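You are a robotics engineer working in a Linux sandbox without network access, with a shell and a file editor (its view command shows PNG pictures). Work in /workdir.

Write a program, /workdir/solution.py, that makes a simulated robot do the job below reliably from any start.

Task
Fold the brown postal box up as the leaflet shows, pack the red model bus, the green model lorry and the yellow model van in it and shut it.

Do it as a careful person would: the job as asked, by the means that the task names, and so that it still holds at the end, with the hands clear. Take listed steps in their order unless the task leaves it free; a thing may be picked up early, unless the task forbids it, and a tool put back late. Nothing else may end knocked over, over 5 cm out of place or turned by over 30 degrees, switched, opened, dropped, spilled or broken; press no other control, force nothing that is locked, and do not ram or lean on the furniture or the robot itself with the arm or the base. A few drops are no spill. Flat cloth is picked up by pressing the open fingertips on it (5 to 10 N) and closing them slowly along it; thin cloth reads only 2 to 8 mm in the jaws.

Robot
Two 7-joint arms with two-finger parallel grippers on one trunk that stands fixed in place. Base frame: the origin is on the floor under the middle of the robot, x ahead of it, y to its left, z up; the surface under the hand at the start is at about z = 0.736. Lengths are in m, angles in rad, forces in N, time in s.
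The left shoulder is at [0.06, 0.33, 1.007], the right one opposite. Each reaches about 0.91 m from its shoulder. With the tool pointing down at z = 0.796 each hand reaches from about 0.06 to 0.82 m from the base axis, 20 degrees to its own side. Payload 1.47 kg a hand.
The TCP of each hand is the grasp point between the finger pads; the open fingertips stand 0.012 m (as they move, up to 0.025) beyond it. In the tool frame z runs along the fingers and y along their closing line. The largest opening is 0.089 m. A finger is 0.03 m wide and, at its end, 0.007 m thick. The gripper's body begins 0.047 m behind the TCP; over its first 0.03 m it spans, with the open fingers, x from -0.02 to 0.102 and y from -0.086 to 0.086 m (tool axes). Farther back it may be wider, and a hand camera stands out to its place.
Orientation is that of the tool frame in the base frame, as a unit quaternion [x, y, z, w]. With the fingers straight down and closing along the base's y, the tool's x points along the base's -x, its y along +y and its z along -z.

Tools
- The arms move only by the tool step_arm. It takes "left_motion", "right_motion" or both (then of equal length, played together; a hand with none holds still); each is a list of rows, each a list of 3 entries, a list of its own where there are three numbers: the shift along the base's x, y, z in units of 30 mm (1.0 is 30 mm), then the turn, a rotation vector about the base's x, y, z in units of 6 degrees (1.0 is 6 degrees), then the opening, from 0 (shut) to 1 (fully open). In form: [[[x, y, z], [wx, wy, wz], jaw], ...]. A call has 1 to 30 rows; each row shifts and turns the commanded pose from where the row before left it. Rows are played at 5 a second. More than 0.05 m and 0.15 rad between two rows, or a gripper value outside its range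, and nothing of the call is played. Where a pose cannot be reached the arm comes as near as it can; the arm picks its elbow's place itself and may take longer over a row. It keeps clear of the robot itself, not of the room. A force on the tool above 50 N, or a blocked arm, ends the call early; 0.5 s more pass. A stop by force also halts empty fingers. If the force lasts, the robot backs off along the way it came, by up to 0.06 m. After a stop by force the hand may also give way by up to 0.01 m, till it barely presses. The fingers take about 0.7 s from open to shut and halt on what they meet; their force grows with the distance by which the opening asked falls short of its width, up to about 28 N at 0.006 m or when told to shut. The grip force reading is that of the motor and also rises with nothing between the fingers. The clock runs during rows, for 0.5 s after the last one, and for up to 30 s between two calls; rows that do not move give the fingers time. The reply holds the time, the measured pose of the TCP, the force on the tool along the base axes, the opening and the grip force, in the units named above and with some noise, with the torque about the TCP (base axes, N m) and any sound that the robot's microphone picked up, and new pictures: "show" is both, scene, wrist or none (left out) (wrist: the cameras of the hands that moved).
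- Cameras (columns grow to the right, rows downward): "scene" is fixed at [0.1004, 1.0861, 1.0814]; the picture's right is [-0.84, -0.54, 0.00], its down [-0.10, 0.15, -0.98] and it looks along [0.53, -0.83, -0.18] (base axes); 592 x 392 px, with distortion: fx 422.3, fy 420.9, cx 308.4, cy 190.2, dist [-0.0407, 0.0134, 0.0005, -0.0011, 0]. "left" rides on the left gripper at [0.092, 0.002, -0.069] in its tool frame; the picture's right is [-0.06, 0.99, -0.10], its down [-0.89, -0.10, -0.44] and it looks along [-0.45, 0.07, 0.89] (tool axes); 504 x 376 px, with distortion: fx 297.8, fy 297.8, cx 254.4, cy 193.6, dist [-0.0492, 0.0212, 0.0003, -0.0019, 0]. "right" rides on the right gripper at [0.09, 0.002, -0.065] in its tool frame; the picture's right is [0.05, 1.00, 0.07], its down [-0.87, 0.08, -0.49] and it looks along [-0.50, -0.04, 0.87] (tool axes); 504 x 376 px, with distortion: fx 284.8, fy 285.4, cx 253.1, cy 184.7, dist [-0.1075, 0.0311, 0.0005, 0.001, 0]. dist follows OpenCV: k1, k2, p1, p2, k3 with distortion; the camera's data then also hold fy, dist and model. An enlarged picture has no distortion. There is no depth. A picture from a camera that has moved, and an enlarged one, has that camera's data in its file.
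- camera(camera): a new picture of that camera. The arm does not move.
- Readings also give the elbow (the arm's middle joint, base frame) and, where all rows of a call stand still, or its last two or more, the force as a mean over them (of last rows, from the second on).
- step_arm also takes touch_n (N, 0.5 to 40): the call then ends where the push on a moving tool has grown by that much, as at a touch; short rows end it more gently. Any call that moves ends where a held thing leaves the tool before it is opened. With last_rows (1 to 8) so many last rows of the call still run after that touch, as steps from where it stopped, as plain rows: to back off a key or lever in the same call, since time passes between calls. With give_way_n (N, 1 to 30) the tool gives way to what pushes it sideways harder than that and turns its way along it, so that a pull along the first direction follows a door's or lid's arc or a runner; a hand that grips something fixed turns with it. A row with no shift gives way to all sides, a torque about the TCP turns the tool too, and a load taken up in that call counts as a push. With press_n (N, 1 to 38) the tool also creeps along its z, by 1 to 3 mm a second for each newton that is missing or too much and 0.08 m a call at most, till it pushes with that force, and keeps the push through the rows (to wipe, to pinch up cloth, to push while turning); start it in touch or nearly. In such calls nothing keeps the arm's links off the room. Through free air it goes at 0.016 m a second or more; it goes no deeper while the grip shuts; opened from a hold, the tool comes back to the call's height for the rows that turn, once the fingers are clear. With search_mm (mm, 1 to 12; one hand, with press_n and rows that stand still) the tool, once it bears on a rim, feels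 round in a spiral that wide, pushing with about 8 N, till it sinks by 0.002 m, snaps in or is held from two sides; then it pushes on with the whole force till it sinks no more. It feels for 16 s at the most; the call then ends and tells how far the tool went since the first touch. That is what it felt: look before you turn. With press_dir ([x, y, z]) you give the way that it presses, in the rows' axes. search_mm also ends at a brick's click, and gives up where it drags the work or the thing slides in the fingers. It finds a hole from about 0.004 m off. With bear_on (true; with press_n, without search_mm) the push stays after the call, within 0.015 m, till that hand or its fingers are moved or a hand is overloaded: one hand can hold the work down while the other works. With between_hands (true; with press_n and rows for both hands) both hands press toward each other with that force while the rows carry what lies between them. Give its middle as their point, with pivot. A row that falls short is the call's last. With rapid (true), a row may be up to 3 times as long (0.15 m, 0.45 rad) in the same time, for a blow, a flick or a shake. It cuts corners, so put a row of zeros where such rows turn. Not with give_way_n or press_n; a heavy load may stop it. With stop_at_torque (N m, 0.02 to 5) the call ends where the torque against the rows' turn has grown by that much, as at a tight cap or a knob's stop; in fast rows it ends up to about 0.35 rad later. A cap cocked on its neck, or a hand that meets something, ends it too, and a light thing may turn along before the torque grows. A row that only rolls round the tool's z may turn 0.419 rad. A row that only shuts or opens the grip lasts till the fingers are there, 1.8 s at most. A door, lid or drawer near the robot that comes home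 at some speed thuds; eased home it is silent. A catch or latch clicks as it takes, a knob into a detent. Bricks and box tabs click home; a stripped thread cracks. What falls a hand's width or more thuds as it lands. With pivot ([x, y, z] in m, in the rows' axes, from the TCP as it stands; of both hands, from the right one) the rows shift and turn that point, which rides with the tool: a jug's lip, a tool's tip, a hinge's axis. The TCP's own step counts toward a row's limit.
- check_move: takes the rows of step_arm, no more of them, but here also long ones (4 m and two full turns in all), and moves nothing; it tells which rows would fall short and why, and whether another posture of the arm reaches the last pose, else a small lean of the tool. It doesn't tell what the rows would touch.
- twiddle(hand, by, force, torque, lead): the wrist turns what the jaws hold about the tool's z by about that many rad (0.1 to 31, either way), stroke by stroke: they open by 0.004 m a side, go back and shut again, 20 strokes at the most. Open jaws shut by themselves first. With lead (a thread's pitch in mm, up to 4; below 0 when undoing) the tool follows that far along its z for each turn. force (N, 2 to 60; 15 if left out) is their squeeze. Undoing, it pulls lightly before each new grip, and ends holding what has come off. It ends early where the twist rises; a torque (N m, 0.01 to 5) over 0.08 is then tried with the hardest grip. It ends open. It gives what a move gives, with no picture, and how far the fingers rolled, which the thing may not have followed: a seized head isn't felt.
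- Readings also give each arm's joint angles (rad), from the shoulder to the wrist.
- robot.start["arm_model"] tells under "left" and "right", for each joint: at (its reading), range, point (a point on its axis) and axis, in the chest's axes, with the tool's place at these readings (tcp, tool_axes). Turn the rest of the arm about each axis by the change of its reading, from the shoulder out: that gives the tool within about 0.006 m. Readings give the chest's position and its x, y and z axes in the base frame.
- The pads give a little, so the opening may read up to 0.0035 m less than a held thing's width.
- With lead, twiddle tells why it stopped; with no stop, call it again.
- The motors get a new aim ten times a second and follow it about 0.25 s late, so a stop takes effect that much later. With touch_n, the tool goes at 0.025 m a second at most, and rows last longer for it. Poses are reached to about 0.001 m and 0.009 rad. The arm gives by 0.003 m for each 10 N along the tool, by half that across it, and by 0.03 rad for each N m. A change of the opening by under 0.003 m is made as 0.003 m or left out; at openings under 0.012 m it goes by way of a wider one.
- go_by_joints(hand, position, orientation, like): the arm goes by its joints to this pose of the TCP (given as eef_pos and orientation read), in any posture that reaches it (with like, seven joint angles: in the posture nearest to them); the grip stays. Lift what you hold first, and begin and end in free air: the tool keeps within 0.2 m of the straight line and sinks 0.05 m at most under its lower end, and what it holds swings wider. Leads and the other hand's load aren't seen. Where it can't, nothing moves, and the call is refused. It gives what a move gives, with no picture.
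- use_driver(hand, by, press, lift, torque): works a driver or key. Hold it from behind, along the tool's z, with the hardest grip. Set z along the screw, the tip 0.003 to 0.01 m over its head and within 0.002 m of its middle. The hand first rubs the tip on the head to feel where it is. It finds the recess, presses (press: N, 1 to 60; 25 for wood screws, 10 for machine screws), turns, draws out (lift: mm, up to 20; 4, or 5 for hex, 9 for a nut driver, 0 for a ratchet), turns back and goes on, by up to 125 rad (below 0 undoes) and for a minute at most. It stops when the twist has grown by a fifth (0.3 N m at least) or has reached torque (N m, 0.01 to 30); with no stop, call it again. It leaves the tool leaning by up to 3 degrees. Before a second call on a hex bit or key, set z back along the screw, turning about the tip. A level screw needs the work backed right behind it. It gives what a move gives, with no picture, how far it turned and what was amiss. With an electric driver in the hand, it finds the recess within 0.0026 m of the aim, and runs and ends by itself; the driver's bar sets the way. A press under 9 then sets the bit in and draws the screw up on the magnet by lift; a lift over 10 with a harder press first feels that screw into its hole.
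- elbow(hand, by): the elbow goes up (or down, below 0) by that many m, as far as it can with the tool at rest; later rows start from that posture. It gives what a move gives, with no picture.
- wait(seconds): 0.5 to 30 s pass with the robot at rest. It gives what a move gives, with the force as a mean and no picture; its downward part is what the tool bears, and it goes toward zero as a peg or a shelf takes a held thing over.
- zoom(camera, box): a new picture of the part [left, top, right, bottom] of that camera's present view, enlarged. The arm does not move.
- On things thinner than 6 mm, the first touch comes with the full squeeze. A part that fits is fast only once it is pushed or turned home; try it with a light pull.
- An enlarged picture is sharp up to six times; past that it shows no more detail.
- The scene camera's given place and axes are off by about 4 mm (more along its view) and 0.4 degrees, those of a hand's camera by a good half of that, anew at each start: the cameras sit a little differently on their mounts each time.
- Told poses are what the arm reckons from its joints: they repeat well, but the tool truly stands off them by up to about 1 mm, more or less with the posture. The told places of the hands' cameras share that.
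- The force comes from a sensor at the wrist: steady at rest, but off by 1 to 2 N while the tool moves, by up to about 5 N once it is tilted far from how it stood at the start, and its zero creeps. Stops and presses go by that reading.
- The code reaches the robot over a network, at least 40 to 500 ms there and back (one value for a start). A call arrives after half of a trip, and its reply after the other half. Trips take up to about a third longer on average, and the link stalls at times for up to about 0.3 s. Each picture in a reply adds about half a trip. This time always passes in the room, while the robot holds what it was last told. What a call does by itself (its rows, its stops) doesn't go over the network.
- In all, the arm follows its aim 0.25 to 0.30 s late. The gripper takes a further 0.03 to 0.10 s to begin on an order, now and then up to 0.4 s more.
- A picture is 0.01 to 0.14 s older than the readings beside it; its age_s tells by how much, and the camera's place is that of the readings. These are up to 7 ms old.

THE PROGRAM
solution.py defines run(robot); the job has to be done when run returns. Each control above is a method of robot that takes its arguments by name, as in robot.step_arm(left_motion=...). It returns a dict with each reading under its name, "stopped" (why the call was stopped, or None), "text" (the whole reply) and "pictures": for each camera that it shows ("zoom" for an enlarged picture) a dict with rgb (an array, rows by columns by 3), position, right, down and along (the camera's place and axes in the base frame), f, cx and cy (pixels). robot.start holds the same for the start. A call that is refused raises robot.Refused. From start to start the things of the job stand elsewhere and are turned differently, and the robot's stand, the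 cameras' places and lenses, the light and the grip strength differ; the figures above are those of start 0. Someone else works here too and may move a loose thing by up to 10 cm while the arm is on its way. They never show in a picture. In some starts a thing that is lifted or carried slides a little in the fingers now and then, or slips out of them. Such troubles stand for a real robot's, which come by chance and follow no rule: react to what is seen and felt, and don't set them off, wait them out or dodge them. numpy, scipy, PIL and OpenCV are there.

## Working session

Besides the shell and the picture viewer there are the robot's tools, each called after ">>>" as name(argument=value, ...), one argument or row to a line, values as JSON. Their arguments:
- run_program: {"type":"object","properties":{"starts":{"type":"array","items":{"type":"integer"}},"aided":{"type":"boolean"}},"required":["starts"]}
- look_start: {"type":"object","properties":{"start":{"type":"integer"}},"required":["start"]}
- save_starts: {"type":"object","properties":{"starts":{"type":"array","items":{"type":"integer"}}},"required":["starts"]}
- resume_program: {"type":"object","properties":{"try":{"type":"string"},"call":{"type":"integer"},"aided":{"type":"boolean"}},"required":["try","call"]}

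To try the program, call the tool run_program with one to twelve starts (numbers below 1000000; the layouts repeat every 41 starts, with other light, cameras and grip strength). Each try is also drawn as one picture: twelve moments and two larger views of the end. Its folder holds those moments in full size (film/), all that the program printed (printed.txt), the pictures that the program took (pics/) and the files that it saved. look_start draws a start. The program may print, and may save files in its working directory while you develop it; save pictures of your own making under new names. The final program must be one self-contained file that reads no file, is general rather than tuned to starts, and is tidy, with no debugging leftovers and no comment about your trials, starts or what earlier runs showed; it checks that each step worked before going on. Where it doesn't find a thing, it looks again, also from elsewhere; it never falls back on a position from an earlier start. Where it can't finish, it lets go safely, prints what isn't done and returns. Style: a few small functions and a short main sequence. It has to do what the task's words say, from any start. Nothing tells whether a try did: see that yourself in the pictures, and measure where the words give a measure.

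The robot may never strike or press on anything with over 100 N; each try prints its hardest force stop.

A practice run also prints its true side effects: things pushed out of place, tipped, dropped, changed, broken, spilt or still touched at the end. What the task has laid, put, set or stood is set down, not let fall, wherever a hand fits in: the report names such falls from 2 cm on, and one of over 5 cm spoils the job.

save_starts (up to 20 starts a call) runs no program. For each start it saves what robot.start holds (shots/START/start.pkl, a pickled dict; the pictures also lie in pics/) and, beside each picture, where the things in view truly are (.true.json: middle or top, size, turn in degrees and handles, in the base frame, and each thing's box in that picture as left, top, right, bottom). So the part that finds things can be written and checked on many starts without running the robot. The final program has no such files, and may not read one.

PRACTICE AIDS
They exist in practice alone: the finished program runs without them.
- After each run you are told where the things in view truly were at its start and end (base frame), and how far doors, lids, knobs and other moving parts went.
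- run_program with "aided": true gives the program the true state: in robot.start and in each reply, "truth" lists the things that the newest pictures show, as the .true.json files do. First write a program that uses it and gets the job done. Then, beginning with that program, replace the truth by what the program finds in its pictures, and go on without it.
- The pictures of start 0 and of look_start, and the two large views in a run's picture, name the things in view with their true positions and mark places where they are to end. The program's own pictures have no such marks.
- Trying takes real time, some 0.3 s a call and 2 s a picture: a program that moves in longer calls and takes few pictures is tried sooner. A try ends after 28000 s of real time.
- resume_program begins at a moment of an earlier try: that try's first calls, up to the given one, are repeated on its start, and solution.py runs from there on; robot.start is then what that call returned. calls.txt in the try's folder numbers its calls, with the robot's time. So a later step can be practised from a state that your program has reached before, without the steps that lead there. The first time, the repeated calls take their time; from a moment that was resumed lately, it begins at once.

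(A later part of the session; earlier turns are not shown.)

View /workdir/tmp/a.png

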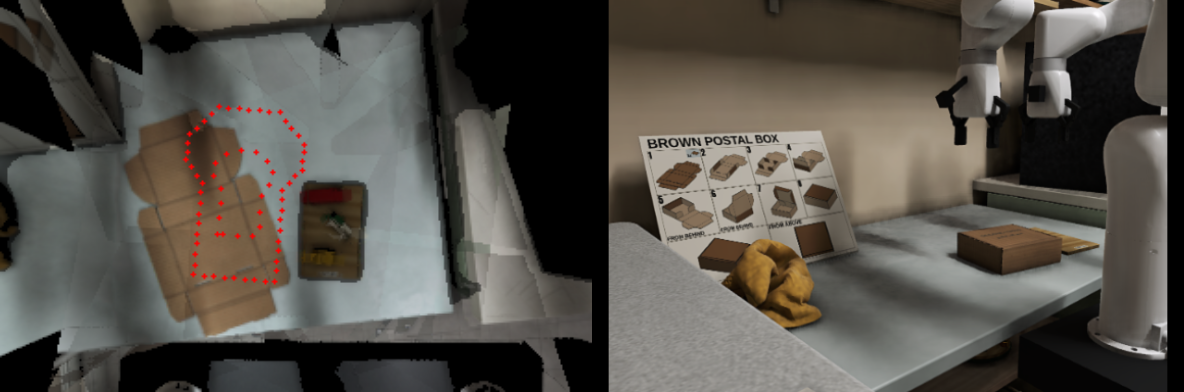

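```bash
cd /workdir && wc -l src/*.py
```

```text
   57 src/a_head.py
  159 src/b_arms.py
   72 src/c_box.py
  127 src/d_see.py
   34 src/e_map.py
   94 src/f_plan.py
  116 src/g_look.py
  142 src/h_fold.py
  120 src/i_pack.py
   54 src/j_shut.py
   47 src/z_main.py
 1022 total
```

```bash
cd /workdir && cat src/a_head.py src/b_arms.py src/c_box.py
```

```text
"""Folds the postal box, packs the three models in it and shuts it.

Lengths are in mm and angles in degrees. The box's frame lies on the table under the middle of its
floor, with X toward the lid and Y to the left. A hand's pose is [x, y, z, yaw, lean x, lean y, gap]:
the point between its fingertips, its turn, the way its wrist leans, and its opening.
"""
import re
from collections import namedtuple
from contextlib import suppress
from itertools import product

import cv2
import numpy as np
from scipy import ndimage
from scipy.optimize import least_squares
from scipy.spatial.transform import Rotation

SIDE = {'left': 1, 'right': -1}
OTHER = {'left': 'right', 'right': 'left'}
SHOULDER = {hand: np.array([60, 330 * s]) for hand, s in SIDE.items()}
FULL_GAP = 88.8


class Failed(Exception):
    """A step did not work."""


class TooFar(Failed):
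    """An arm fell short of its pose."""


def require(condition, message):
    if not condition:
        raise Failed(message)


def attempt(step, arms, *args):
    """Does a step and tells whether it ran through; if not, the hands let go of what they hold."""
    try:
        step(arms, *args)
        return True
    except Failed as trouble:
        print(f'A step was broken off: {trouble}.')
        arms.loosen()
        return False


def cos_sin(angle):
    return np.cos(np.radians(angle)), np.sin(np.radians(angle))


def turned(xy, angle):
    """Plane vectors turned about the vertical; vectors and angles broadcast."""
    (c, s), (x, y) = cos_sin(angle), np.moveaxis(np.asarray(xy, float), -1, 0)
    return np.stack([c * x - s * y, s * x + c * y], -1)


# ---------------------------------------------------------------- the arms

def tool_axes(pose):
    lean = Rotation.from_rotvec([-pose[5], pose[4], 0], degrees=True)
    return (lean * Rotation.from_euler('z', pose[3], degrees=True)).as_matrix() * [-1, 1, -1]


def finger_reach(pose):
    """From the TCP to the fingertips, which swing on links."""
    return tool_axes(pose)[:, 2] * (np.sqrt(55 ** 2 - (pose[6] / 2 - 9) ** 2) - 30.2)


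def give(hand, xy):
    """How many mm the arm gives for each newton with which it presses down there."""
    return np.linalg.norm(xy - SHOULDER[hand]) / 1100


def shifted(pose, xy=(0, 0), z=0):
    return pose + [*xy, z, 0, 0, 0, 0]


def with_gap(pose, gap):
    return np.append(pose[:6], gap)


def no_lower(pose, z):
    return shifted(pose, z=max(z - pose[2], 0))


class Arms:
    """Moves the hands through poses and keeps the newest readings."""

    def __init__(self, robot):
        self.robot, self.last = robot, robot.start
        self.aim = {hand: np.zeros(7) for hand in SIDE}
        self.aim = {hand: self.measured(hand) for hand in SIDE}
        self.mounts = {hand: np.zeros(6) for hand in SIDE}
        self.pressing, self.clicks = set(), 0

    def measured(self, hand):
        axes = Rotation.from_quat(self.last[f'{hand}_orientation']).as_matrix()
        up = -axes[:, 2]
        lean = up[:2] * np.degrees(np.arccos(min(up[2], 1))) / max(np.hypot(*up[:2]), 1e-9)
        pose = np.array([0, 0, 0, self.aim[hand][3], *lean, self.last[f'{hand}_width'] * 1000])
        rest = tool_axes(pose).T @ axes
        pose[3] -= np.degrees(np.arctan2(rest[1, 0], rest[0, 0]))
        pose[:3] = np.array(self.last[f'{hand}_eef_pos']) * 1000 + finger_reach(pose)
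        return pose

    def force(self, hand):
        return np.array(self.last[f'{hand}_ft_force'])

    def grips(self, hand):
        return self.measured(hand)[6] > self.aim[hand][6] + 1.2

    def aim_here(self, hand):
        pose = self.measured(hand)
        aim = with_gap(pose, self.aim[hand][6])
        aim[:3] += finger_reach(aim) - finger_reach(pose)
        self.aim[hand] = aim

    def row(self, hand, pose):
        old, self.aim[hand] = self.aim[hand], pose
        shift = pose[:3] - finger_reach(pose) - old[:3] + finger_reach(old)
        turn = Rotation.from_matrix(tool_axes(pose) @ tool_axes(old).T).as_rotvec(degrees=True)
        return [(shift / 30).tolist(), (turn / 6).tolist(), float(np.clip(pose[6] / FULL_GAP, 0, 1))]

    def in_steps(self, ways, step):
        legs = max(map(len, ways.values()))
        corners = np.array([[self.aim[hand], *way, *[way[-1]] * (legs - len(way))] for hand, way in ways.items()])
        runs = []
        for a, b in zip(corners.swapaxes(0, 1), corners.swapaxes(0, 1)[1:]):
            shift, turn, gap = (np.linalg.norm(part, axis=1).max() for part in np.split(b - a, (3, 6), 1))
            runs.append(np.linspace(a, b, int(np.ceil(max(1, shift / step, turn / 7.5, gap / min(20, 2 * step)))) + 1)[1:])
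        return np.concatenate(runs)

    def move(self, ways, step=30, **options):
        """Takes the hands together through their poses, step mm a row. Returns False if a touch ended it."""
        poses = self.in_steps(ways, step)
        for _ in range(len(poses) // 30 + 5):
            rows = {f'{hand}_motion': [self.row(hand, pose) for pose in poses[:30, i]] for i, hand in enumerate(ways)}
            self.last = self.robot.step_arm(**rows, **options)
            self.clicks += str(self.last.get('heard')).count('click')
            stop, done = self.last['stopped'], 30
            if stop or 'out of reach' in self.last['text']:
                short = max(np.linalg.norm((self.measured(hand) - self.aim[hand])[:3]) for hand in ways)
                for hand in SIDE if stop else ways:
                    self.aim_here(hand)
                if short > 15 and not stop:
                    raise TooFar('a pose is out of reach')
            if stop and 'as much as was asked' in stop:
                return False
            if stop:
                require('left the tool' in stop, stop)
                done = int(re.search(r'\d+', stop).group()) - 1
            poses = poses[done:]
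            if not len(poses):
                return True
        raise Failed('the arms keep stopping')

    def go(self, hand, *way, **options):
        return self.move({hand: way}, **options)

    def press(self, hand, force, xy=(0, 0), rows=3):
        """Presses straight down, and goes on pressing until the hand is moved."""
        self.go(hand, *[shifted(self.aim[hand], xy)] * rows, press_n=force, press_dir=[0, 0, -1], bear_on=True)
        self.pressing.add(hand)

    def ease_off(self, hand):
        pose = self.measured(hand)
        pose[[2, 6]] = self.aim[hand][[2, 6]]
        self.pressing.discard(hand)
        self.go(hand, shifted(pose, z=14), shifted(pose, z=30), step=8)
        self.aim_here(hand)

    def hop(self, z, goals):
        """Takes the hands up to the height z and across to above their goals."""
        for hand in self.pressing & set(goals):
            self.ease_off(hand)
        starts, ends = ({hand: no_lower(pose, z) for hand, pose in poses.items()} for poses in (self.aim, {**self.aim, **goals}))
        # The wrists turn at whichever end the hands are farther apart, so that their cameras clear each other.
        close, apart = sorted((starts, ends), key=lambda poses: np.linalg.norm((poses['left'] - poses['right'])[:2]))
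        with suppress(TooFar):
            self.move({hand: [starts[hand], np.where(np.arange(7) == 3, close[hand], apart[hand]), ends[hand]] for hand in goals})
        if not all(np.allclose(self.aim[hand], ends[hand]) for hand in goals):
            self.move({hand: [ends[hand]] for hand in goals})

    def loosen(self):
        """Lowers what a hand grips until it is borne, and opens that hand."""
        for hand in set(SIDE) - self.pressing:
            if self.grips(hand):
                with suppress(Failed):
                    self.go(hand, shifted(self.aim[hand], z=-120), step=4, touch_n=3)
                self.go(hand, *[with_gap(self.aim[hand], self.measured(hand)[6] + 16)] * 2)

    def withdraw(self):
        with suppress(Failed, self.robot.Refused):
            for hand in SIDE:
                self.aim_here(hand)
            self.loosen()
            self.hop(900, dict(self.aim))

    def untwist(self, hand, pose):
        """Goes to the pose in the arm's plain posture, in which the wrist can turn a full round outward."""
        x, y = pose[:2] - SHOULDER[hand]
        swing = -SIDE[hand] * np.arctan2(y, x)
        self.last = self.robot.go_by_joints(
            hand=hand, position=((pose[:3] - finger_reach(pose)) / 1000).tolist(),
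            orientation=Rotation.from_matrix(tool_axes(pose)).as_quat().tolist(),
            like=[swing, -.1, 0, 2, 0, 1.3, swing + np.radians(SIDE[hand] * pose[3] - 180)])
        self.aim[hand] = pose

    def wait(self, seconds):
        self.last = self.robot.wait(seconds=seconds)

    def pictures(self, hands=SIDE):
        return [Picture(hand, self.robot.camera(camera=hand)['pictures'][hand]) for hand in hands]


# ---------------------------------------------------------------- the box

def both_ways(*left_half):
    return [*left_half, *((x, -y) for x, y in reversed(left_half))]


def box_pattern():
    """For each panel: the panel it hangs on, its crease's point nearest the origin, its flat outline."""
    panels = {
        'floor': (None, None, both_ways((-71.5, 86.5), (71.5, 86.5))),
        'front wall': ('floor', (-71.5, 0), both_ways((-71.5, 88), (-122.5, 88))),
        'wall top': ('front wall', (-122.5, 0), both_ways((-122.5, 88), (-129.5, 83.5))),
        'inner wall': ('wall top', (-129.5, 0), both_ways((-129.5, 83.5), (-177, 80.5), (-177, 65), (-180, 63), (-180, 31), (-177, 29))),
        'back wall': ('floor', (71.5, 0), both_ways((71.5, 86.5), (122.6, 86.5))),
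        'lid': ('back wall', (122.6, 0), both_ways((122.6, 83), (255.7, 83))),
        'flap': ('lid', (255.7, 0), both_ways((255.7, 77), (298, 65.5))),
    }
    side = np.array([(-68.2, 86.5), (-68.2, 137), (68.2, 137), (68.2, 86.5)])
    ear = np.array([(68.2, 89.5), (68.2, 135.3), (107, 135.3), (127, 125.5), (127, 89.5)])
    wing = np.array([(129, 82), (135, 95), (147, 107), (164.5, 119), (177, 124.5), (233, 124.5), (248, 82)])
    for name, s in SIDE.items():
        panels[f'{name} side'] = ('floor', (0, s * 86.5), side * (1, s))
        panels[f'{name} front ear'] = (f'{name} side', (-68.2, 0), ear * (-1, s))
        panels[f'{name} back ear'] = (f'{name} side', (68.2, 0), ear * (1, s))
        panels[f'{name} wing'] = ('lid', (0, s * 82), wing * (1, s))
    return panels


PANELS = box_pattern()


class Frame(dict):
    """A place on the table: x, y, z and yaw."""

    def point(self, local):
        local = np.asarray(local, float)
        return np.concatenate([turned(local[..., :2], self['yaw']), local[..., 2:]], -1) + [self[k] for k in 'xyz']

    def pose(self, local, yaw=0, lean=(0, 0), gap=0, pad=None):
        """A hand's pose. With pad, the fingertip on that side is at the point, not the middle of the gap."""
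        pose = np.array([*self.point(local), yaw + self['yaw'], *turned(lean, self['yaw']), gap])
        if pad is not None:
            across = tool_axes(pose)[:, 1]
            pose[:3] -= across * gap / 2 * np.sign(across[:2] @ turned(pad, self['yaw']))
        return pose


class Box(Frame):
    """The box's place and, under each panel's name, the angle of its crease."""

    def folded(self, name, points):
        """Where points of the flat panel (z = 0 in the middle of the card) are now, in the base frame."""
        while PANELS[name][0]:
            hinge = np.array([*PANELS[name][1], 0.])
            axis = np.cross(hinge, [0, 0, 1]) / np.linalg.norm(hinge)
            points = Rotation.from_rotvec(axis * self[name], degrees=True).apply(points - hinge) + hinge
            name = PANELS[name][0]
        return self.point(points + [0, 0, 1.5])

    def face(self, name, eye):
        """The flat outline of the panel's face that is turned to the eye."""
        origin, above = self.folded(name, np.array([[0., 0, 0], [0, 0, 1]]))
        return np.insert(np.array(PANELS[name][2], float), 2, np.copysign(1.5, (eye - origin) @ (above - origin)), 1)

    def faces(self, eye):
        return [self.folded(name, self.face(name, eye)) for name in PANELS]

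    def clear_height(self):
        """A height at which the fingertips pass over the box and the things beside it."""
        return max(self['z'] + 50, np.vstack(self.faces(0))[:, 2].max()) + 40
```

```bash
cd /workdir && cat src/d_see.py src/e_map.py src/f_plan.py
```

```text
# ---------------------------------------------------------------- seeing

CELL = 4
MAP = np.stack(np.meshgrid(np.arange(100, 960, CELL), np.arange(-560, 720, CELL), indexing='ij'), -1)


def filled(shape, polygons):
    mask = np.zeros(shape[:2], np.uint8)
    for polygon in polygons:
        cv2.fillPoly(mask, [np.round(np.clip(polygon, -4000, 4000) * 8).astype(np.int32)], 1, shift=3)
    return mask


def sample(image, pixels, outside=0.):
    pixels = np.asarray(pixels, np.float32)
    return cv2.remap(image.astype(np.float32), pixels[..., 0], pixels[..., 1], cv2.INTER_LINEAR, borderValue=[outside] * 3)


class Picture:
    """A hand camera's picture. card is +1 where it is brown, -1 where it is not and 0 where it is black."""

    def __init__(self, hand, data):
        self.hand, self.data = hand, data
        self.eye = np.array(data['position']) * 1000
        self.axes = np.array([data['right'], data['down'], data['along']])
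        self.rgb = cv2.GaussianBlur(np.asarray(data['rgb'], np.float32), (0, 0), .8)
        red, blue = self.rgb[..., 0], self.rgb[..., 2]
        self.warmth = (red - blue) / (red + blue + 10)
        self.card = np.clip((self.warmth - .14) / .05, -1, 1) * (self.rgb.max(2) > 36)

    def project(self, points, mount=np.zeros(6)):
        """Pixels of base-frame points; mount is the camera's shift and turn from its told place."""
        seen = ((points - self.eye) @ self.axes.T - mount[:3]) @ Rotation.from_rotvec(mount[3:], degrees=True).as_matrix()
        x, y = np.moveaxis(seen[..., :2] / np.maximum(seen[..., 2:], 5), -1, 0)
        k1, k2, p1, p2 = self.data.get('dist', np.zeros(4))[:4]
        r2 = np.minimum(x * x + y * y, 2)
        gain = 1 + k1 * r2 + k2 * r2 ** 2 + 2 * (p1 * y + p2 * x) * (r2 < 2)
        return np.stack([self.data['cx'] + self.data['f'] * (x * gain + p2 * r2),
                         self.data['cy'] + self.data.get('fy', self.data['f']) * (y * gain + p1 * r2)], -1)

    def from_above(self, image, z, grid=MAP, mount=np.zeros(6)):
        return sample(image, self.project(np.insert(grid.astype(float), 2, z, -1), mount))


def search_box(box, pictures, yaws):
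    """Puts the box where its silhouette best covers the brown in the pictures."""
    maps = [np.pad(p.from_above(p.card, box['z']), 80) for p in pictures]
    here, best = np.array([box['x'], box['y']]), (-np.inf,)
    for yaw in yaws:
        score = 0
        for picture, brown in zip(pictures, maps):
            eye = picture.eye
            shadows = [eye[:2] + (f[:, :2] - eye[:2]) * (eye[2] - box['z']) / (eye[2] - f[:, 2:])
                       for f in Box(box, yaw=yaw).faces(eye)]
            inside = filled((161, 161), [(s - here)[:, ::-1] / CELL + 80 for s in shadows]).astype(np.float32)
            score = score + cv2.matchTemplate(brown, 2 * inside - cv2.dilate(inside, np.ones((11, 11))), cv2.TM_CCORR)
        best = max(best, (score.max(), *MAP[np.unravel_index(score.argmax(), score.shape)], yaw))
    box['x'], box['y'], box['yaw'] = best[1:]


def silhouette(box, picture, mount):
    return filled(picture.card.shape, [picture.project(f, mount) for f in box.faces(picture.eye)])


def match_outline(box, picture, mount, reach):
    """Points of the box's silhouette and, across it, where the card is seen to end; also how many were sought."""
    mask = silhouette(box, picture, mount)
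    steps = np.arange(-reach - 3, reach + 3.1, .5)
    matches, sought = [], 0
    for name in PANELS:
        corners = box.face(name, picture.eye)
        runs = [np.linspace(a, b, int(np.linalg.norm(b - a) / 5) + 2) for a, b in zip(corners, np.roll(corners, -1, 0))]
        ends = np.stack([np.vstack([r[:-1] for r in runs]), np.vstack([r[1:] for r in runs])])
        a, b = (picture.project(box.folded(name, e), mount) for e in ends)
        at, normal = (a + b) / 2, turned(b - a, 90) / (np.linalg.norm(b - a, axis=1, keepdims=True) + 1e-9)
        behind, ahead = sample(mask, [at - 2.5 * normal, at + 2.5 * normal], np.nan)
        normal *= np.where(behind > ahead, 1, -1)[:, None]
        lines = at[:, None] + steps[:, None] * normal[:, None]
        rgb, warmth = sample(picture.rgb, lines, np.nan), sample(picture.warmth, lines)
        free = (abs(behind - ahead) > .9) & (sample(mask, lines[:, steps > 3]).max(1) < .5)
        free &= (rgb[:, [0, -1]].max(2).min(1) > 36) & np.isfinite(rgb).all((1, 2))
        fall = -ndimage.gaussian_filter1d(np.nan_to_num(rgb[..., 0] - rgb[..., 2]), 1.5, order=1)
        peak, row = fall[:, 6:-6].argmax(1) + 6, np.arange(len(at))
        found = free & (warmth[row, peak - 6] - warmth[row, peak + 6] > .1)
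        sought += free.sum()
        if found.any():
            matches.append((picture, name, ends.mean(0)[found], lines[row, peak][found], normal[found]))
    return matches, sought


def fit_box(box, mounts, pictures, loose, mount_play=0):
    """Fits the entries of box named in loose (name: how far off it may be) to the card's outline.

    With mount_play the cameras' mounts are fitted too. Returns the share of the outline that agrees.
    """
    first = np.array([box[k] for k in loose] + [v for h in SIDE for v in mounts[h] if mount_play], float)
    spread = np.array(list(loose.values()) + ([3, 3, 3, .3, .3, .3] * 2 if mount_play else []), float)

    def misses(change):
        values = first + change * spread
        box.update(zip(loose, values))
        mounts.update(zip(SIDE, values[len(loose):].reshape(-1, 6)))
        return np.concatenate([((p.project(box.folded(name, points), mounts[p.hand]) - seen) * normal).sum(1)
                               for p, name, points, seen, normal in matches] + [2 * change])

    change = np.zeros(len(first))
    for reach in (12, 6, 4):
        found = [match_outline(box, p, mounts[p.hand], reach) for p in pictures]
        matches = [m for f in found for m in f[0]]
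        change = least_squares(misses, change, loss='cauchy', f_scale=reach / 5, max_nfev=8).x
    return (abs(misses(change)[:-len(change)]) < 2).sum() / max(sum(f[1] for f in found), 40)


def measure(box, mounts, pictures, angles):
    """Fits the box's place and the creases that should have come to these angles, but may be anywhere."""
    def likeness(panel, angle):
        guess = Box(box, **{panel: angle})
        return sum((silhouette(guess, p, mounts[p.hand]) * p.card).sum() for p in pictures) - 4 * abs(angle - angles[panel])

    box.update(angles)
    for _ in range(2):
        for panel in [*angles] * 2:
            box[panel] = max(range(-35, 100, 10), key=lambda angle: likeness(panel, angle))
        agreed = fit_box(box, mounts, pictures, dict(dict.fromkeys(angles, 10), x=10, y=10, yaw=4))
    return agreed


def front_edge(steps, views):
    """The line x = a + b y, farthest from the robot, along which the views agree that the shade steps."""
    offsets, slopes, y = np.arange(130, 470, 2), np.arange(-.2, .2, .005), np.arange(-320, 480, CELL)
    x = offsets[:, None, None] + slopes[:, None] * y
    cells = (np.stack(np.broadcast_arrays(y, x), -1).reshape(-1, len(y), 2) - MAP[0, 0, ::-1]) / CELL
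    support = (sample(steps, cells).sum(1) / (sample(views, cells).sum(1) + 60)).reshape(x.shape[:2])
    best = support.max(1)
    row = np.flatnonzero((best == ndimage.maximum_filter1d(best, 15)) & (best > .6 * best.max()))[-1]
    return offsets[row], slopes[support[row].argmax()]


def map_table(box, pictures):
    """Finds the table's front edge and whatever stands on it: what most views show as brown or sharp."""
    marks = steps = views = 0
    for hand in SIDE:
        own = [p for p in pictures if p.hand == hand]
        fingers = ndimage.binary_dilation(np.max([p.rgb.max(2) for p in own], 0) < 60, iterations=8)
        for p in own:
            view = ndimage.binary_erosion(p.from_above(~fingers, box['z']) > .99, iterations=2) * 1
            shade = p.from_above(np.log(cv2.GaussianBlur(p.rgb, (0, 0), 1) + 20), box['z'])
            along, across = (abs(ndimage.gaussian_filter(shade, (.7, .7, 0), o)).max(2) for o in ((1, 0, 0), (0, 1, 0)))
            sharp = ndimage.white_tophat(np.hypot(along, across), 5)
            marks += view * ((sharp > .04) | (p.from_above(p.warmth, box['z']) > .22))
            steps += view * np.minimum(sharp / .02, 1) * (along > 2 * across)
            views += view
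    blank = filled(MAP.shape, [(f[:, :2] - MAP[0, 0])[:, ::-1] / CELL for f in box.faces(pictures[0].eye)])
    beside = ~ndimage.binary_dilation(blank, iterations=3)
    edge = front_edge(steps * beside, views * beside)
    taken = (2 * marks > views) & beside & (MAP[..., 0] > edge[0] + edge[1] * MAP[..., 1] + 14)
    areas = ndimage.label(ndimage.distance_transform_edt(~taken, CELL) > 40)[0]
    free = ndimage.distance_transform_edt(areas != np.median(areas[blank > 0]), CELL) < 40
    return Table(edge, ndimage.distance_transform_edt(free, CELL) - ndimage.distance_transform_edt(~free, CELL))


# ---------------------------------------------------------------- where to work

class Table:
    def __init__(self, edge, room):
        self.edge, self.room = edge, room

    def depth(self, xy):
        """How far points are behind the front edge."""
        return xy[..., 0] - self.edge[0] - self.edge[1] * xy[..., 1]

    def clearance(self, xy):
        return ndimage.map_coordinates(self.room, np.moveaxis((xy - MAP[0, 0]) / CELL, -1, 0), order=1, mode='nearest')


def around(*left_half):
    """Points on and in a symmetrical outline."""
    corners = np.array(both_ways(*left_half), float)
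    rim = np.vstack([np.linspace(a, b, int(np.linalg.norm(b - a) / 25) + 1, endpoint=False)
                     for a, b in zip(corners, np.roll(corners, -1, 0))])
    return np.vstack([rim, (rim[::3] + rim.mean(0)) / 2])


def placed(places, points):
    """Box-frame points in the base frame, for each place [x, y, yaw]."""
    return places[..., None, :2] + turned(points, places[..., None, 2])


BLANK = around((-180, 82), (-127, 126), (-107, 137), (107, 137), (233, 125), (298, 66))
TRAY = around((-73, 88), (130, 88), (177, 125), (233, 125), (298, 66))
MIDDLE, HANDLE = (59, 0), (30, 86)

# For each stage: the card's outline, further room for the hands, the farthest and nearest places of
# each wrist, and the X that must be on the table.
Stage = namedtuple('Stage', 'outline room left right supported')
SIDES = Stage(BLANK, around((-140, 168), (140, 168)), [(-90, 60), (-130, 150), (90, 90)], [(92, -78)], -90)
FRONT = Stage(np.vstack([TRAY, around((-180, 82), (-73, 88))]), around((-200, 30), (-180, 30)),
              [(-215, 38), (-215, -10)], [(112, -76)], -132)
WINGS = Stage(TRAY, around((180, 145), (230, 145)), [(205, 107), HANDLE], [(205, -107)], -40)
BACK = Stage(TRAY, around((298, 30), (320, 30)), [(340, 0), HANDLE], [(-70, -55)], -50)
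SHUT = Stage(TRAY * (.8, .8), around((-73, 130), (73, 130)), [(-165, 0), (200, 0)], [(185, -95), (0, 42)], -60)


def overreach(hand, wrists, nearest=255):
    distance = np.linalg.norm(wrists - SHOULDER[hand], axis=-1)
    return np.maximum(distance - 705, nearest - distance).max(-1)


def turning_overreach(middles):
    return np.max([overreach(hand, middles[..., None, :] + [(-55, 135 * s), (55, 135 * s)], 280) for hand, s in SIDE.items()], 0)


def strain(table, stage, places):
    """How badly each place suits the stage: about 1.4 for each mm that it falls short, and below 0 with some to spare."""
    faults = [6 - table.clearance(placed(places, np.vstack([stage.outline, stage.room]))).min(-1),
              overreach('left', placed(places, stage.left)), overreach('right', placed(places, stage.right)),
              -table.depth(placed(places, [(stage.supported, 0)]))[..., 0], 3 * (abs(places[..., 2]) - 26)]
    if stage is FRONT:
        # A finger can't get at the inner wall's end if that lies right on the table's edge.
        faults.append(9 - abs(table.depth(placed(places, [(-178, -10)]))[..., 0]))
    short = np.max(faults, 0)
    return np.maximum(short, 0) + .4 * np.maximum(short, -15) + .3 * abs(places[..., 2])


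def best_place(table, stage, now):
    places = np.stack(np.meshgrid(np.arange(340, 640, 4), np.arange(-60, 300, 8), np.arange(-21, 22, 3)), -1).reshape(-1, 3)
    return places[(strain(table, stage, places) + .03 * np.linalg.norm(places[:, :2] - now[:2], axis=1)).argmin()]


def cramp(table, card):
    """How near the card's points come to other things, over each way."""
    return (np.maximum(15 - table.clearance(card).min(-1), 0) ** 2 + .1 * np.maximum(-table.depth(card).min(-1), 0)).mean(1)


def clear_way(table, stage, now, goal):
    """Places on a curve to the goal, bent so that the tray brushes nothing."""
    bends = np.array(list(product(range(-80, 81, 16), range(-80, 81, 16), range(-12, 13, 6))))
    share = np.linspace(0, 1, 15)[:, None]
    ways = now + share * (goal - now) + np.sin(np.pi * share) * bends[:, None]
    costs = cramp(table, placed(ways, stage.outline)) + .01 * np.linalg.norm(bends * (1, 1, 3), axis=1)
    return ways[(costs + np.maximum(overreach('left', placed(ways, [HANDLE])).max(1), 0)).argmin()]


def turning_spot(table, now, goal):
    """Where to turn the blank about its middle, so that it brushes nothing on its way to the goal."""
    start, end = placed(np.array([now, goal]), [MIDDLE])[:, 0]
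    spots = np.stack(np.meshgrid(np.arange(380, 700, 12), np.arange(-100, 400, 12)), -1).reshape(-1, 1, 2)
    first, turn, last = (np.clip(np.linspace(0, 3, 37) - k, 0, 1)[:, None] for k in range(3))
    xy = start + first * (spots - start) + last * (end - spots)
    card = xy[..., None, :] + turned(BLANK - MIDDLE, now[2] + turn * (goal[2] - now[2]))
    costs = cramp(table, card) + .01 * np.linalg.norm(np.diff(xy, axis=1), axis=2).sum(1)
    costs += 100 * np.maximum(np.maximum(turning_overreach(spots) + 35, 110 - table.depth(spots)), 0)[:, 0]
    return spots[costs.argmin(), 0]
```

```bash
cd /workdir && cat src/g_look.py src/h_fold.py
```

```text
# ---------------------------------------------------------------- finding the box and making room

def place_of(box):
    return np.array([box['x'], box['y'], box['yaw']])


def parked(hand):
    return np.array([360, 115 + 345 * SIDE[hand], 1000, 180 * SIDE[hand], 0, 0, FULL_GAP])


def survey(arms):
    """Looks all round, finds the flat blank, feels its height, calibrates the cameras on it and maps the table."""
    for y in (20, 70, -20):
        views = [{hand: [np.array([430 + 70 * cos_sin(yaw)[0], y + 200 * s, 1015, yaw * s, 0, 0, FULL_GAP])] * 2
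                  for hand, s in SIDE.items()} for yaw in (0, 90, 180, 270)]
        pictures = []
        for hand in sorted(SIDE, key=lambda hand: SIDE[hand] * arms.aim[hand][1]):
            arms.untwist(hand, views[0][hand][0])
        for view in views:
            arms.move(view)
            pictures += arms.pictures()
        box = Box(dict.fromkeys(PANELS, 0), x=480, y=100, z=740, yaw=0)
        search_box(box, pictures, range(-180, 180, 4))
        if fit_box(box, arms.mounts, pictures, dict(x=20, y=20, z=20, yaw=5)) < .3:
            continue
        arms.hop(box.clear_height(), {'left': box.pose([0, 0, 20], 180 - box['yaw']), 'right': parked('right')})
        arms.go('left', box.pose([0, 0, 20], 180 - box['yaw']))
        require(not arms.go('left', shifted(arms.aim['left'], z=-36), step=2, touch_n=3), 'the table is not felt')
        box['z'] = arms.measured('left')[2] - 3
        arms.go('left', shifted(arms.aim['left'], z=100), parked('left'))
        if fit_box(box, arms.mounts, pictures, dict(x=20, y=20, yaw=5), mount_play=True) > .8:
            return box, map_table(box, pictures)
    raise Failed('the flat box is not found')


def look(arms, box, angles={}):
    """Measures the box from above, and searches for it if it was moved."""
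    for aside in (0, 60, -60):
        x, y = np.clip(box.point([40, 0, 0])[:2], (420, -30), (520, 150)) + (aside / 2, aside)
        view = {hand: np.array([x, y + 120 * s, box['z'] + 240, 270 * s, 0, 0, FULL_GAP]) for hand, s in SIDE.items()}
        arms.hop(box.clear_height(), view)
        for hand in SIDE:
            if abs(arms.last[f'{hand}_joint angles'][2]) > 1:
                arms.untwist(hand, view[hand])
        pictures = arms.pictures()
        for search in (False, True):
            guess = Box(box, **angles)
            if search:
                search_box(guess, pictures, box['yaw'] + np.arange(-72, 73, 4))
            if measure(guess, arms.mounts, pictures, angles) > .7:
                return box.update(guess)
    raise Failed('the box is not found')


def approach(arms, box, goals):
    """Takes the hands over the box and, if it is still in its place, down to their goals."""
    arms.hop(box.clear_height(), goals)
    guess = Box(box)
    agreed = fit_box(guess, arms.mounts, arms.pictures(), dict(x=2, y=2, yaw=.7))
    require(agreed > .3 and abs(place_of(guess) - place_of(box)).max() < 8, 'the box has been moved')
    arms.move({hand: [goal] for hand, goal in goals.items()})


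def slide_blank(arms, box, to, turn):
    """Presses shut fingers on the flat blank and takes its middle toward a point; two hands can also turn it."""
    middle = box.point([*MIDDLE, 0])[:2]
    sides = SIDE
    if turning_overreach(np.array([middle, to])).max() > 0:
        sides, turn = {min(SIDE, key=lambda hand: overreach(hand, np.array([middle, to]))): 0}, 0
    ways = {hand: [] for hand in sides}
    for hand, share in product(sides, np.linspace(0, 1.15, 7)):  # The card lags behind the fingers.
        xy = middle + share * (to - middle) + turned((0, 100 * sides[hand]), (share - .575) * 1.2 * turn)
        ways[hand].append(np.array([*xy, box['z'] + 4 - 10 * give(hand, xy), 270 * SIDE[hand], 0, 6 * sides[hand], 0]))
    approach(arms, box, {hand: shifted(ways[hand][0], z=16) if hand in ways else parked(hand) for hand in SIDE})
    arms.move({hand: [way[0]] * 2 for hand, way in ways.items()}, step=7)
    ways = {hand: [shifted(pose, z=(arms.force(hand)[2] - 10) * give(hand, pose[:2])) for pose in ways[hand]] for hand in ways}
    arms.move({hand: [way[0], *way, way[-1], shifted(way[-1], z=20)] for hand, way in ways.items()}, step=7)


def place_blank(arms, box, table):
    """Slides the flat blank to where both hands reach it and nothing is in their way."""
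    goal = best_place(table, SIDES, place_of(box))
    spot = turning_spot(table, place_of(box), goal)
    for _ in range(18):
        if strain(table, SIDES, place_of(box)) < strain(table, SIDES, goal) + 7:
            break
        turn = goal[2] - box['yaw']
        if abs(turn) < 12:
            attempt(slide_blank, arms, box, placed(goal, [MIDDLE])[0], turn)
        else:
            arrived = np.linalg.norm(box.point([*MIDDLE, 0])[:2] - spot) < 40
            attempt(slide_blank, arms, box, spot, np.clip(turn, -48, 48) * arrived)
        look(arms, box)
    require(strain(table, SIDES, place_of(box)) < 40, 'the blank does not slide to where it can be folded')


def drag_tray(arms, box, places):
    way = [Frame(x=x, y=y, z=box['z'], yaw=yaw).pose([*HANDLE, 34], 180) for x, y, yaw in places]
    start, end = with_gap(way[0], 36), with_gap(way[-1], 36)
    approach(arms, box, {'left': start, 'right': parked('right')})
    arms.go('left', way[0], way[0], step=10)
    require(arms.go('left', *way, step=10, touch_n=5), 'the tray catches on something')
    arms.go('left', end, end, step=10)
    box['x'], box['y'], box['yaw'] = places[-1]


def place_tray(arms, box, table, stage):
    """Takes the tray by a side wall to a place that suits the stage."""
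    goal = best_place(table, stage, place_of(box))
    for _ in range(3):
        if strain(table, stage, place_of(box)) < max(strain(table, stage, goal) + 7, 1):
            return
        attempt(drag_tray, arms, box, clear_way(table, stage, place_of(box), goal))
        look(arms, box)


# ---------------------------------------------------------------- folding

class Crease:
    """Poses for a hand that closes across a panel's crease, at the given place along it."""

    def __init__(self, box, panel, along):
        hinge = np.array(PANELS[panel][1], float)
        self.box, self.panel, self.out = box, panel, np.sign(hinge)
        self.point = np.where(hinge, hinge, along)
        self.hand, self.yaw = 'right' if hinge[1] < 0 else 'left', 180 * self.out[1] or 270

    def at(self, out, z, lean=6, gap=44):
        """The outer fingertip stands that far outside the crease, and the hand leans outward."""
        return self.box.pose([*(self.point + self.out * out), z], self.yaw, self.out * lean, gap, self.out)

    def holder(self):
        """Where the other hand holds the card down meanwhile."""
        x, y = self.out
        if y:
            return self.box.pose([.95 * self.point[0], -y * 34, 18], -y * 270, (0, -y * 16), 60)
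        return self.box.pose([33, -20, 18], -215, (16.4, -11.5), 40) if x < 0 else self.box.pose([-30, -5, 18], -15, (-8, -10))


def set_about(arms, crease, start):
    """Brings the working hand to its start while the other pins the card, braced against its push."""
    box, hand = crease.box, OTHER[crease.hand]
    approach(arms, box, {crease.hand: start, hand: crease.holder()})
    touch = shifted(arms.aim[hand], z=-11)
    arms.go(hand, touch, shifted(touch, (SHOULDER[hand] - touch[:2]) / 90, -26 * give(hand, touch[:2])), step=5)
    for _ in range(2):
        arms.press(hand, 28, .6 * (arms.force(hand)[:2] + turned(4 * crease.out, box['yaw'])))


def prise_up(arms, crease, length):
    """Presses a fingertip against the flat panel's edge and lifts it far enough that it stays ajar."""
    hand, depth = crease.hand, 9
    arms.aim_here(hand)
    arms.go(hand, *(crease.at(length + out, z) for out, z in ((7, 1), (2, 1), (2, -1), (2, -1), (-depth, -1))), step=4)
    for _ in range(2):
        missing = 12 - arms.force(hand) @ [*turned(crease.out, crease.box['yaw']), -.4]
        if missing > 1.5:
            depth += min(missing, 4)
            arms.go(hand, crease.at(length - depth, -1), step=3)
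    arms.go(hand, *(crease.at((length - depth) * c + s, 1 + (length - 4) * s - c) for c, s in map(cos_sin, range(5, 56, 5))), step=7)
    arms.go(hand, crease.at(length + 4, .7 * length, 12), crease.at(length + 4, 2, 12), step=10)


def overfold(arms, crease, length, angle):
    """Pushes a panel of that length round its crease to the angle, holds it there and lets it spring back."""
    def arc(turn):
        # An end panel hangs on panels that aren't held, so the hand leans inward to keep those down.
        middle = 16 if crease.out[1] else -10
        lean, below = np.interp(turn, [30, 60, 95, 150], [12, middle, middle, 28]), np.interp(turn, [100, 140], [19, 10])
        (c, s), (down_c, down_s) = cos_sin(turn), cos_sin(max(turn, 90 - lean))
        return crease.at(length * c - below * down_c + 1.5 * s, 2 + length * s - below * down_s - c, lean, np.interp(turn, [60, 130], [44, 24]))

    now = crease.box[crease.panel]
    set_about(arms, crease, crease.at(length * cos_sin(now)[0] + 9, 15))
    if now < 14:
        prise_up(arms, crease, length)
    require(arms.go(crease.hand, *map(arc, np.linspace(max(now - 10, 28), angle, 20)), step=7, touch_n=35), f'the {crease.panel} jams')
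    arms.wait(5)
    arms.go(crease.hand, arc(125), crease.at(0, length - 10, 15, 30), crease.at(30, length - 5, 6, 60), step=10)


def fold_side(arms, box, hand):
    overfold(arms, Crease(box, f'{hand} side', 0), 50.5, 158)


def fold_ears(arms, box, hand):
    """Sweeps each ear inward by its lower tip, so that its side stays upright, and pinches it against that side."""
    def finger(end, x, y, gap, lean=0, pad=-1):
        return box.pose([end * x, s * y, 8.5], s * 180, (0, s * lean), gap, (0, s * pad))

    s = SIDE[hand]
    sweep = ((134, 100, 0, 10), (132, 78, 0, 10), (121, 56, 0, 10), (103, 45, 62), (84, 44, 62), (70, 47, 62), (57, 54, 62))
    set_about(arms, Crease(box, f'{hand} side', 0), shifted(finger(-1, 120, 138, 0, 10), z=65))
    for end in (-1, 1):
        arms.hop(box['z'] + 75, {hand: finger(end, 120, 138, 0, 10)})
        arms.aim_here(hand)
        arms.go(hand, finger(end, 120, 138, 0, 10))
        arms.go(hand, *(finger(end, *pose) for pose in sweep), *[finger(end, 46, 88, 17, pad=1)] * 2, step=9)
        arms.go(hand, finger(end, 90, 112, 88, pad=1), step=12)


def fold_inner_wall(arms, box):
    overfold(arms, Crease(box, 'inner wall', -10), 47.5, 155)


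def carry_up(arms, crease, length, lean):
    """Grips the upright panel that stands that far from the crease, and takes it round a quarter turn."""
    def carried(turn):
        (c, s), (lean_c, lean_s) = cos_sin(turn), cos_sin(lean * turn / 90)
        return crease.at(length * c - 23 * lean_s, 1.5 + 23 * lean_c + (length - .5) * s, -lean * turn / 90, 0)

    set_about(arms, crease, crease.at(length + 30, 22, 6, 60))
    arms.go('left', carried(0), carried(0), step=8)
    require(arms.grips('left'), f'there is no grip to raise the {crease.panel} by')
    arms.go('left', *map(carried, np.linspace(5, 89, 16)), step=20)


def raise_front_wall(arms, box):
    crease = Crease(box, 'front wall', 10)
    carry_up(arms, crease, 57, 18)
    arms.go('left', crease.at(10, 80, -10, 50), crease.at(50, 70, 10, 80), step=12)


def lock_inner_wall(arms, box):
    """Rolls the inner wall down over the ears and pinches it home while the other hand presses from above."""
    crease, top = Crease(box, 'front wall', 38), box.pose([-66, -55, 58], -180, (0, -20))
    set_about(arms, crease, crease.at(53, 36, 20, 80))
    arms.clicks = 0
    roll = ((32, 38, 22, 80), (16, 47, 30, 80), (3.5, 51, 38, 80), (3, 51, 38, 48), (2.5, 48, 12, 44), (2.5, 37, 2, 42), (2.5, 27, 2, 36))
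    arms.go('left', *(crease.at(*pose) for pose in roll), step=7)
    arms.go('left', crease.at(2, 21, 2, 24), *[crease.at(1.5, 16, 0, 12)] * 2, step=4)
    for _ in range(3):
        arms.hop(box['z'] + 85, {'right': top})
        arms.go('right', top, step=6)
        arms.press('right', 12, rows=6)
        arms.go('left', *[crease.at(-3.5, 13, 0, 0)] * 2, step=4)
        arms.press('right', 35, rows=10)
        arms.go('left', *[crease.at(18, 16, 0, 50)] * 4, step=8)
        if arms.clicks >= 2:
            return
    raise Failed('the tabs do not click home')


def fold_wing(arms, box, hand):
    overfold(arms, Crease(box, f'{hand} wing', 205), 42.5, 168)


def fold_flap(arms, box):
    overfold(arms, Crease(box, 'flap', 0), 42.3, 140)


def raise_back_wall(arms, box):
    crease = Crease(box, 'back wall', 0)
    carry_up(arms, crease, 184.2, 30)
    arms.wait(4)
    arms.go('left', crease.at(20, 210, -10, 60), crease.at(40, 240, 0, 60), step=12)
```

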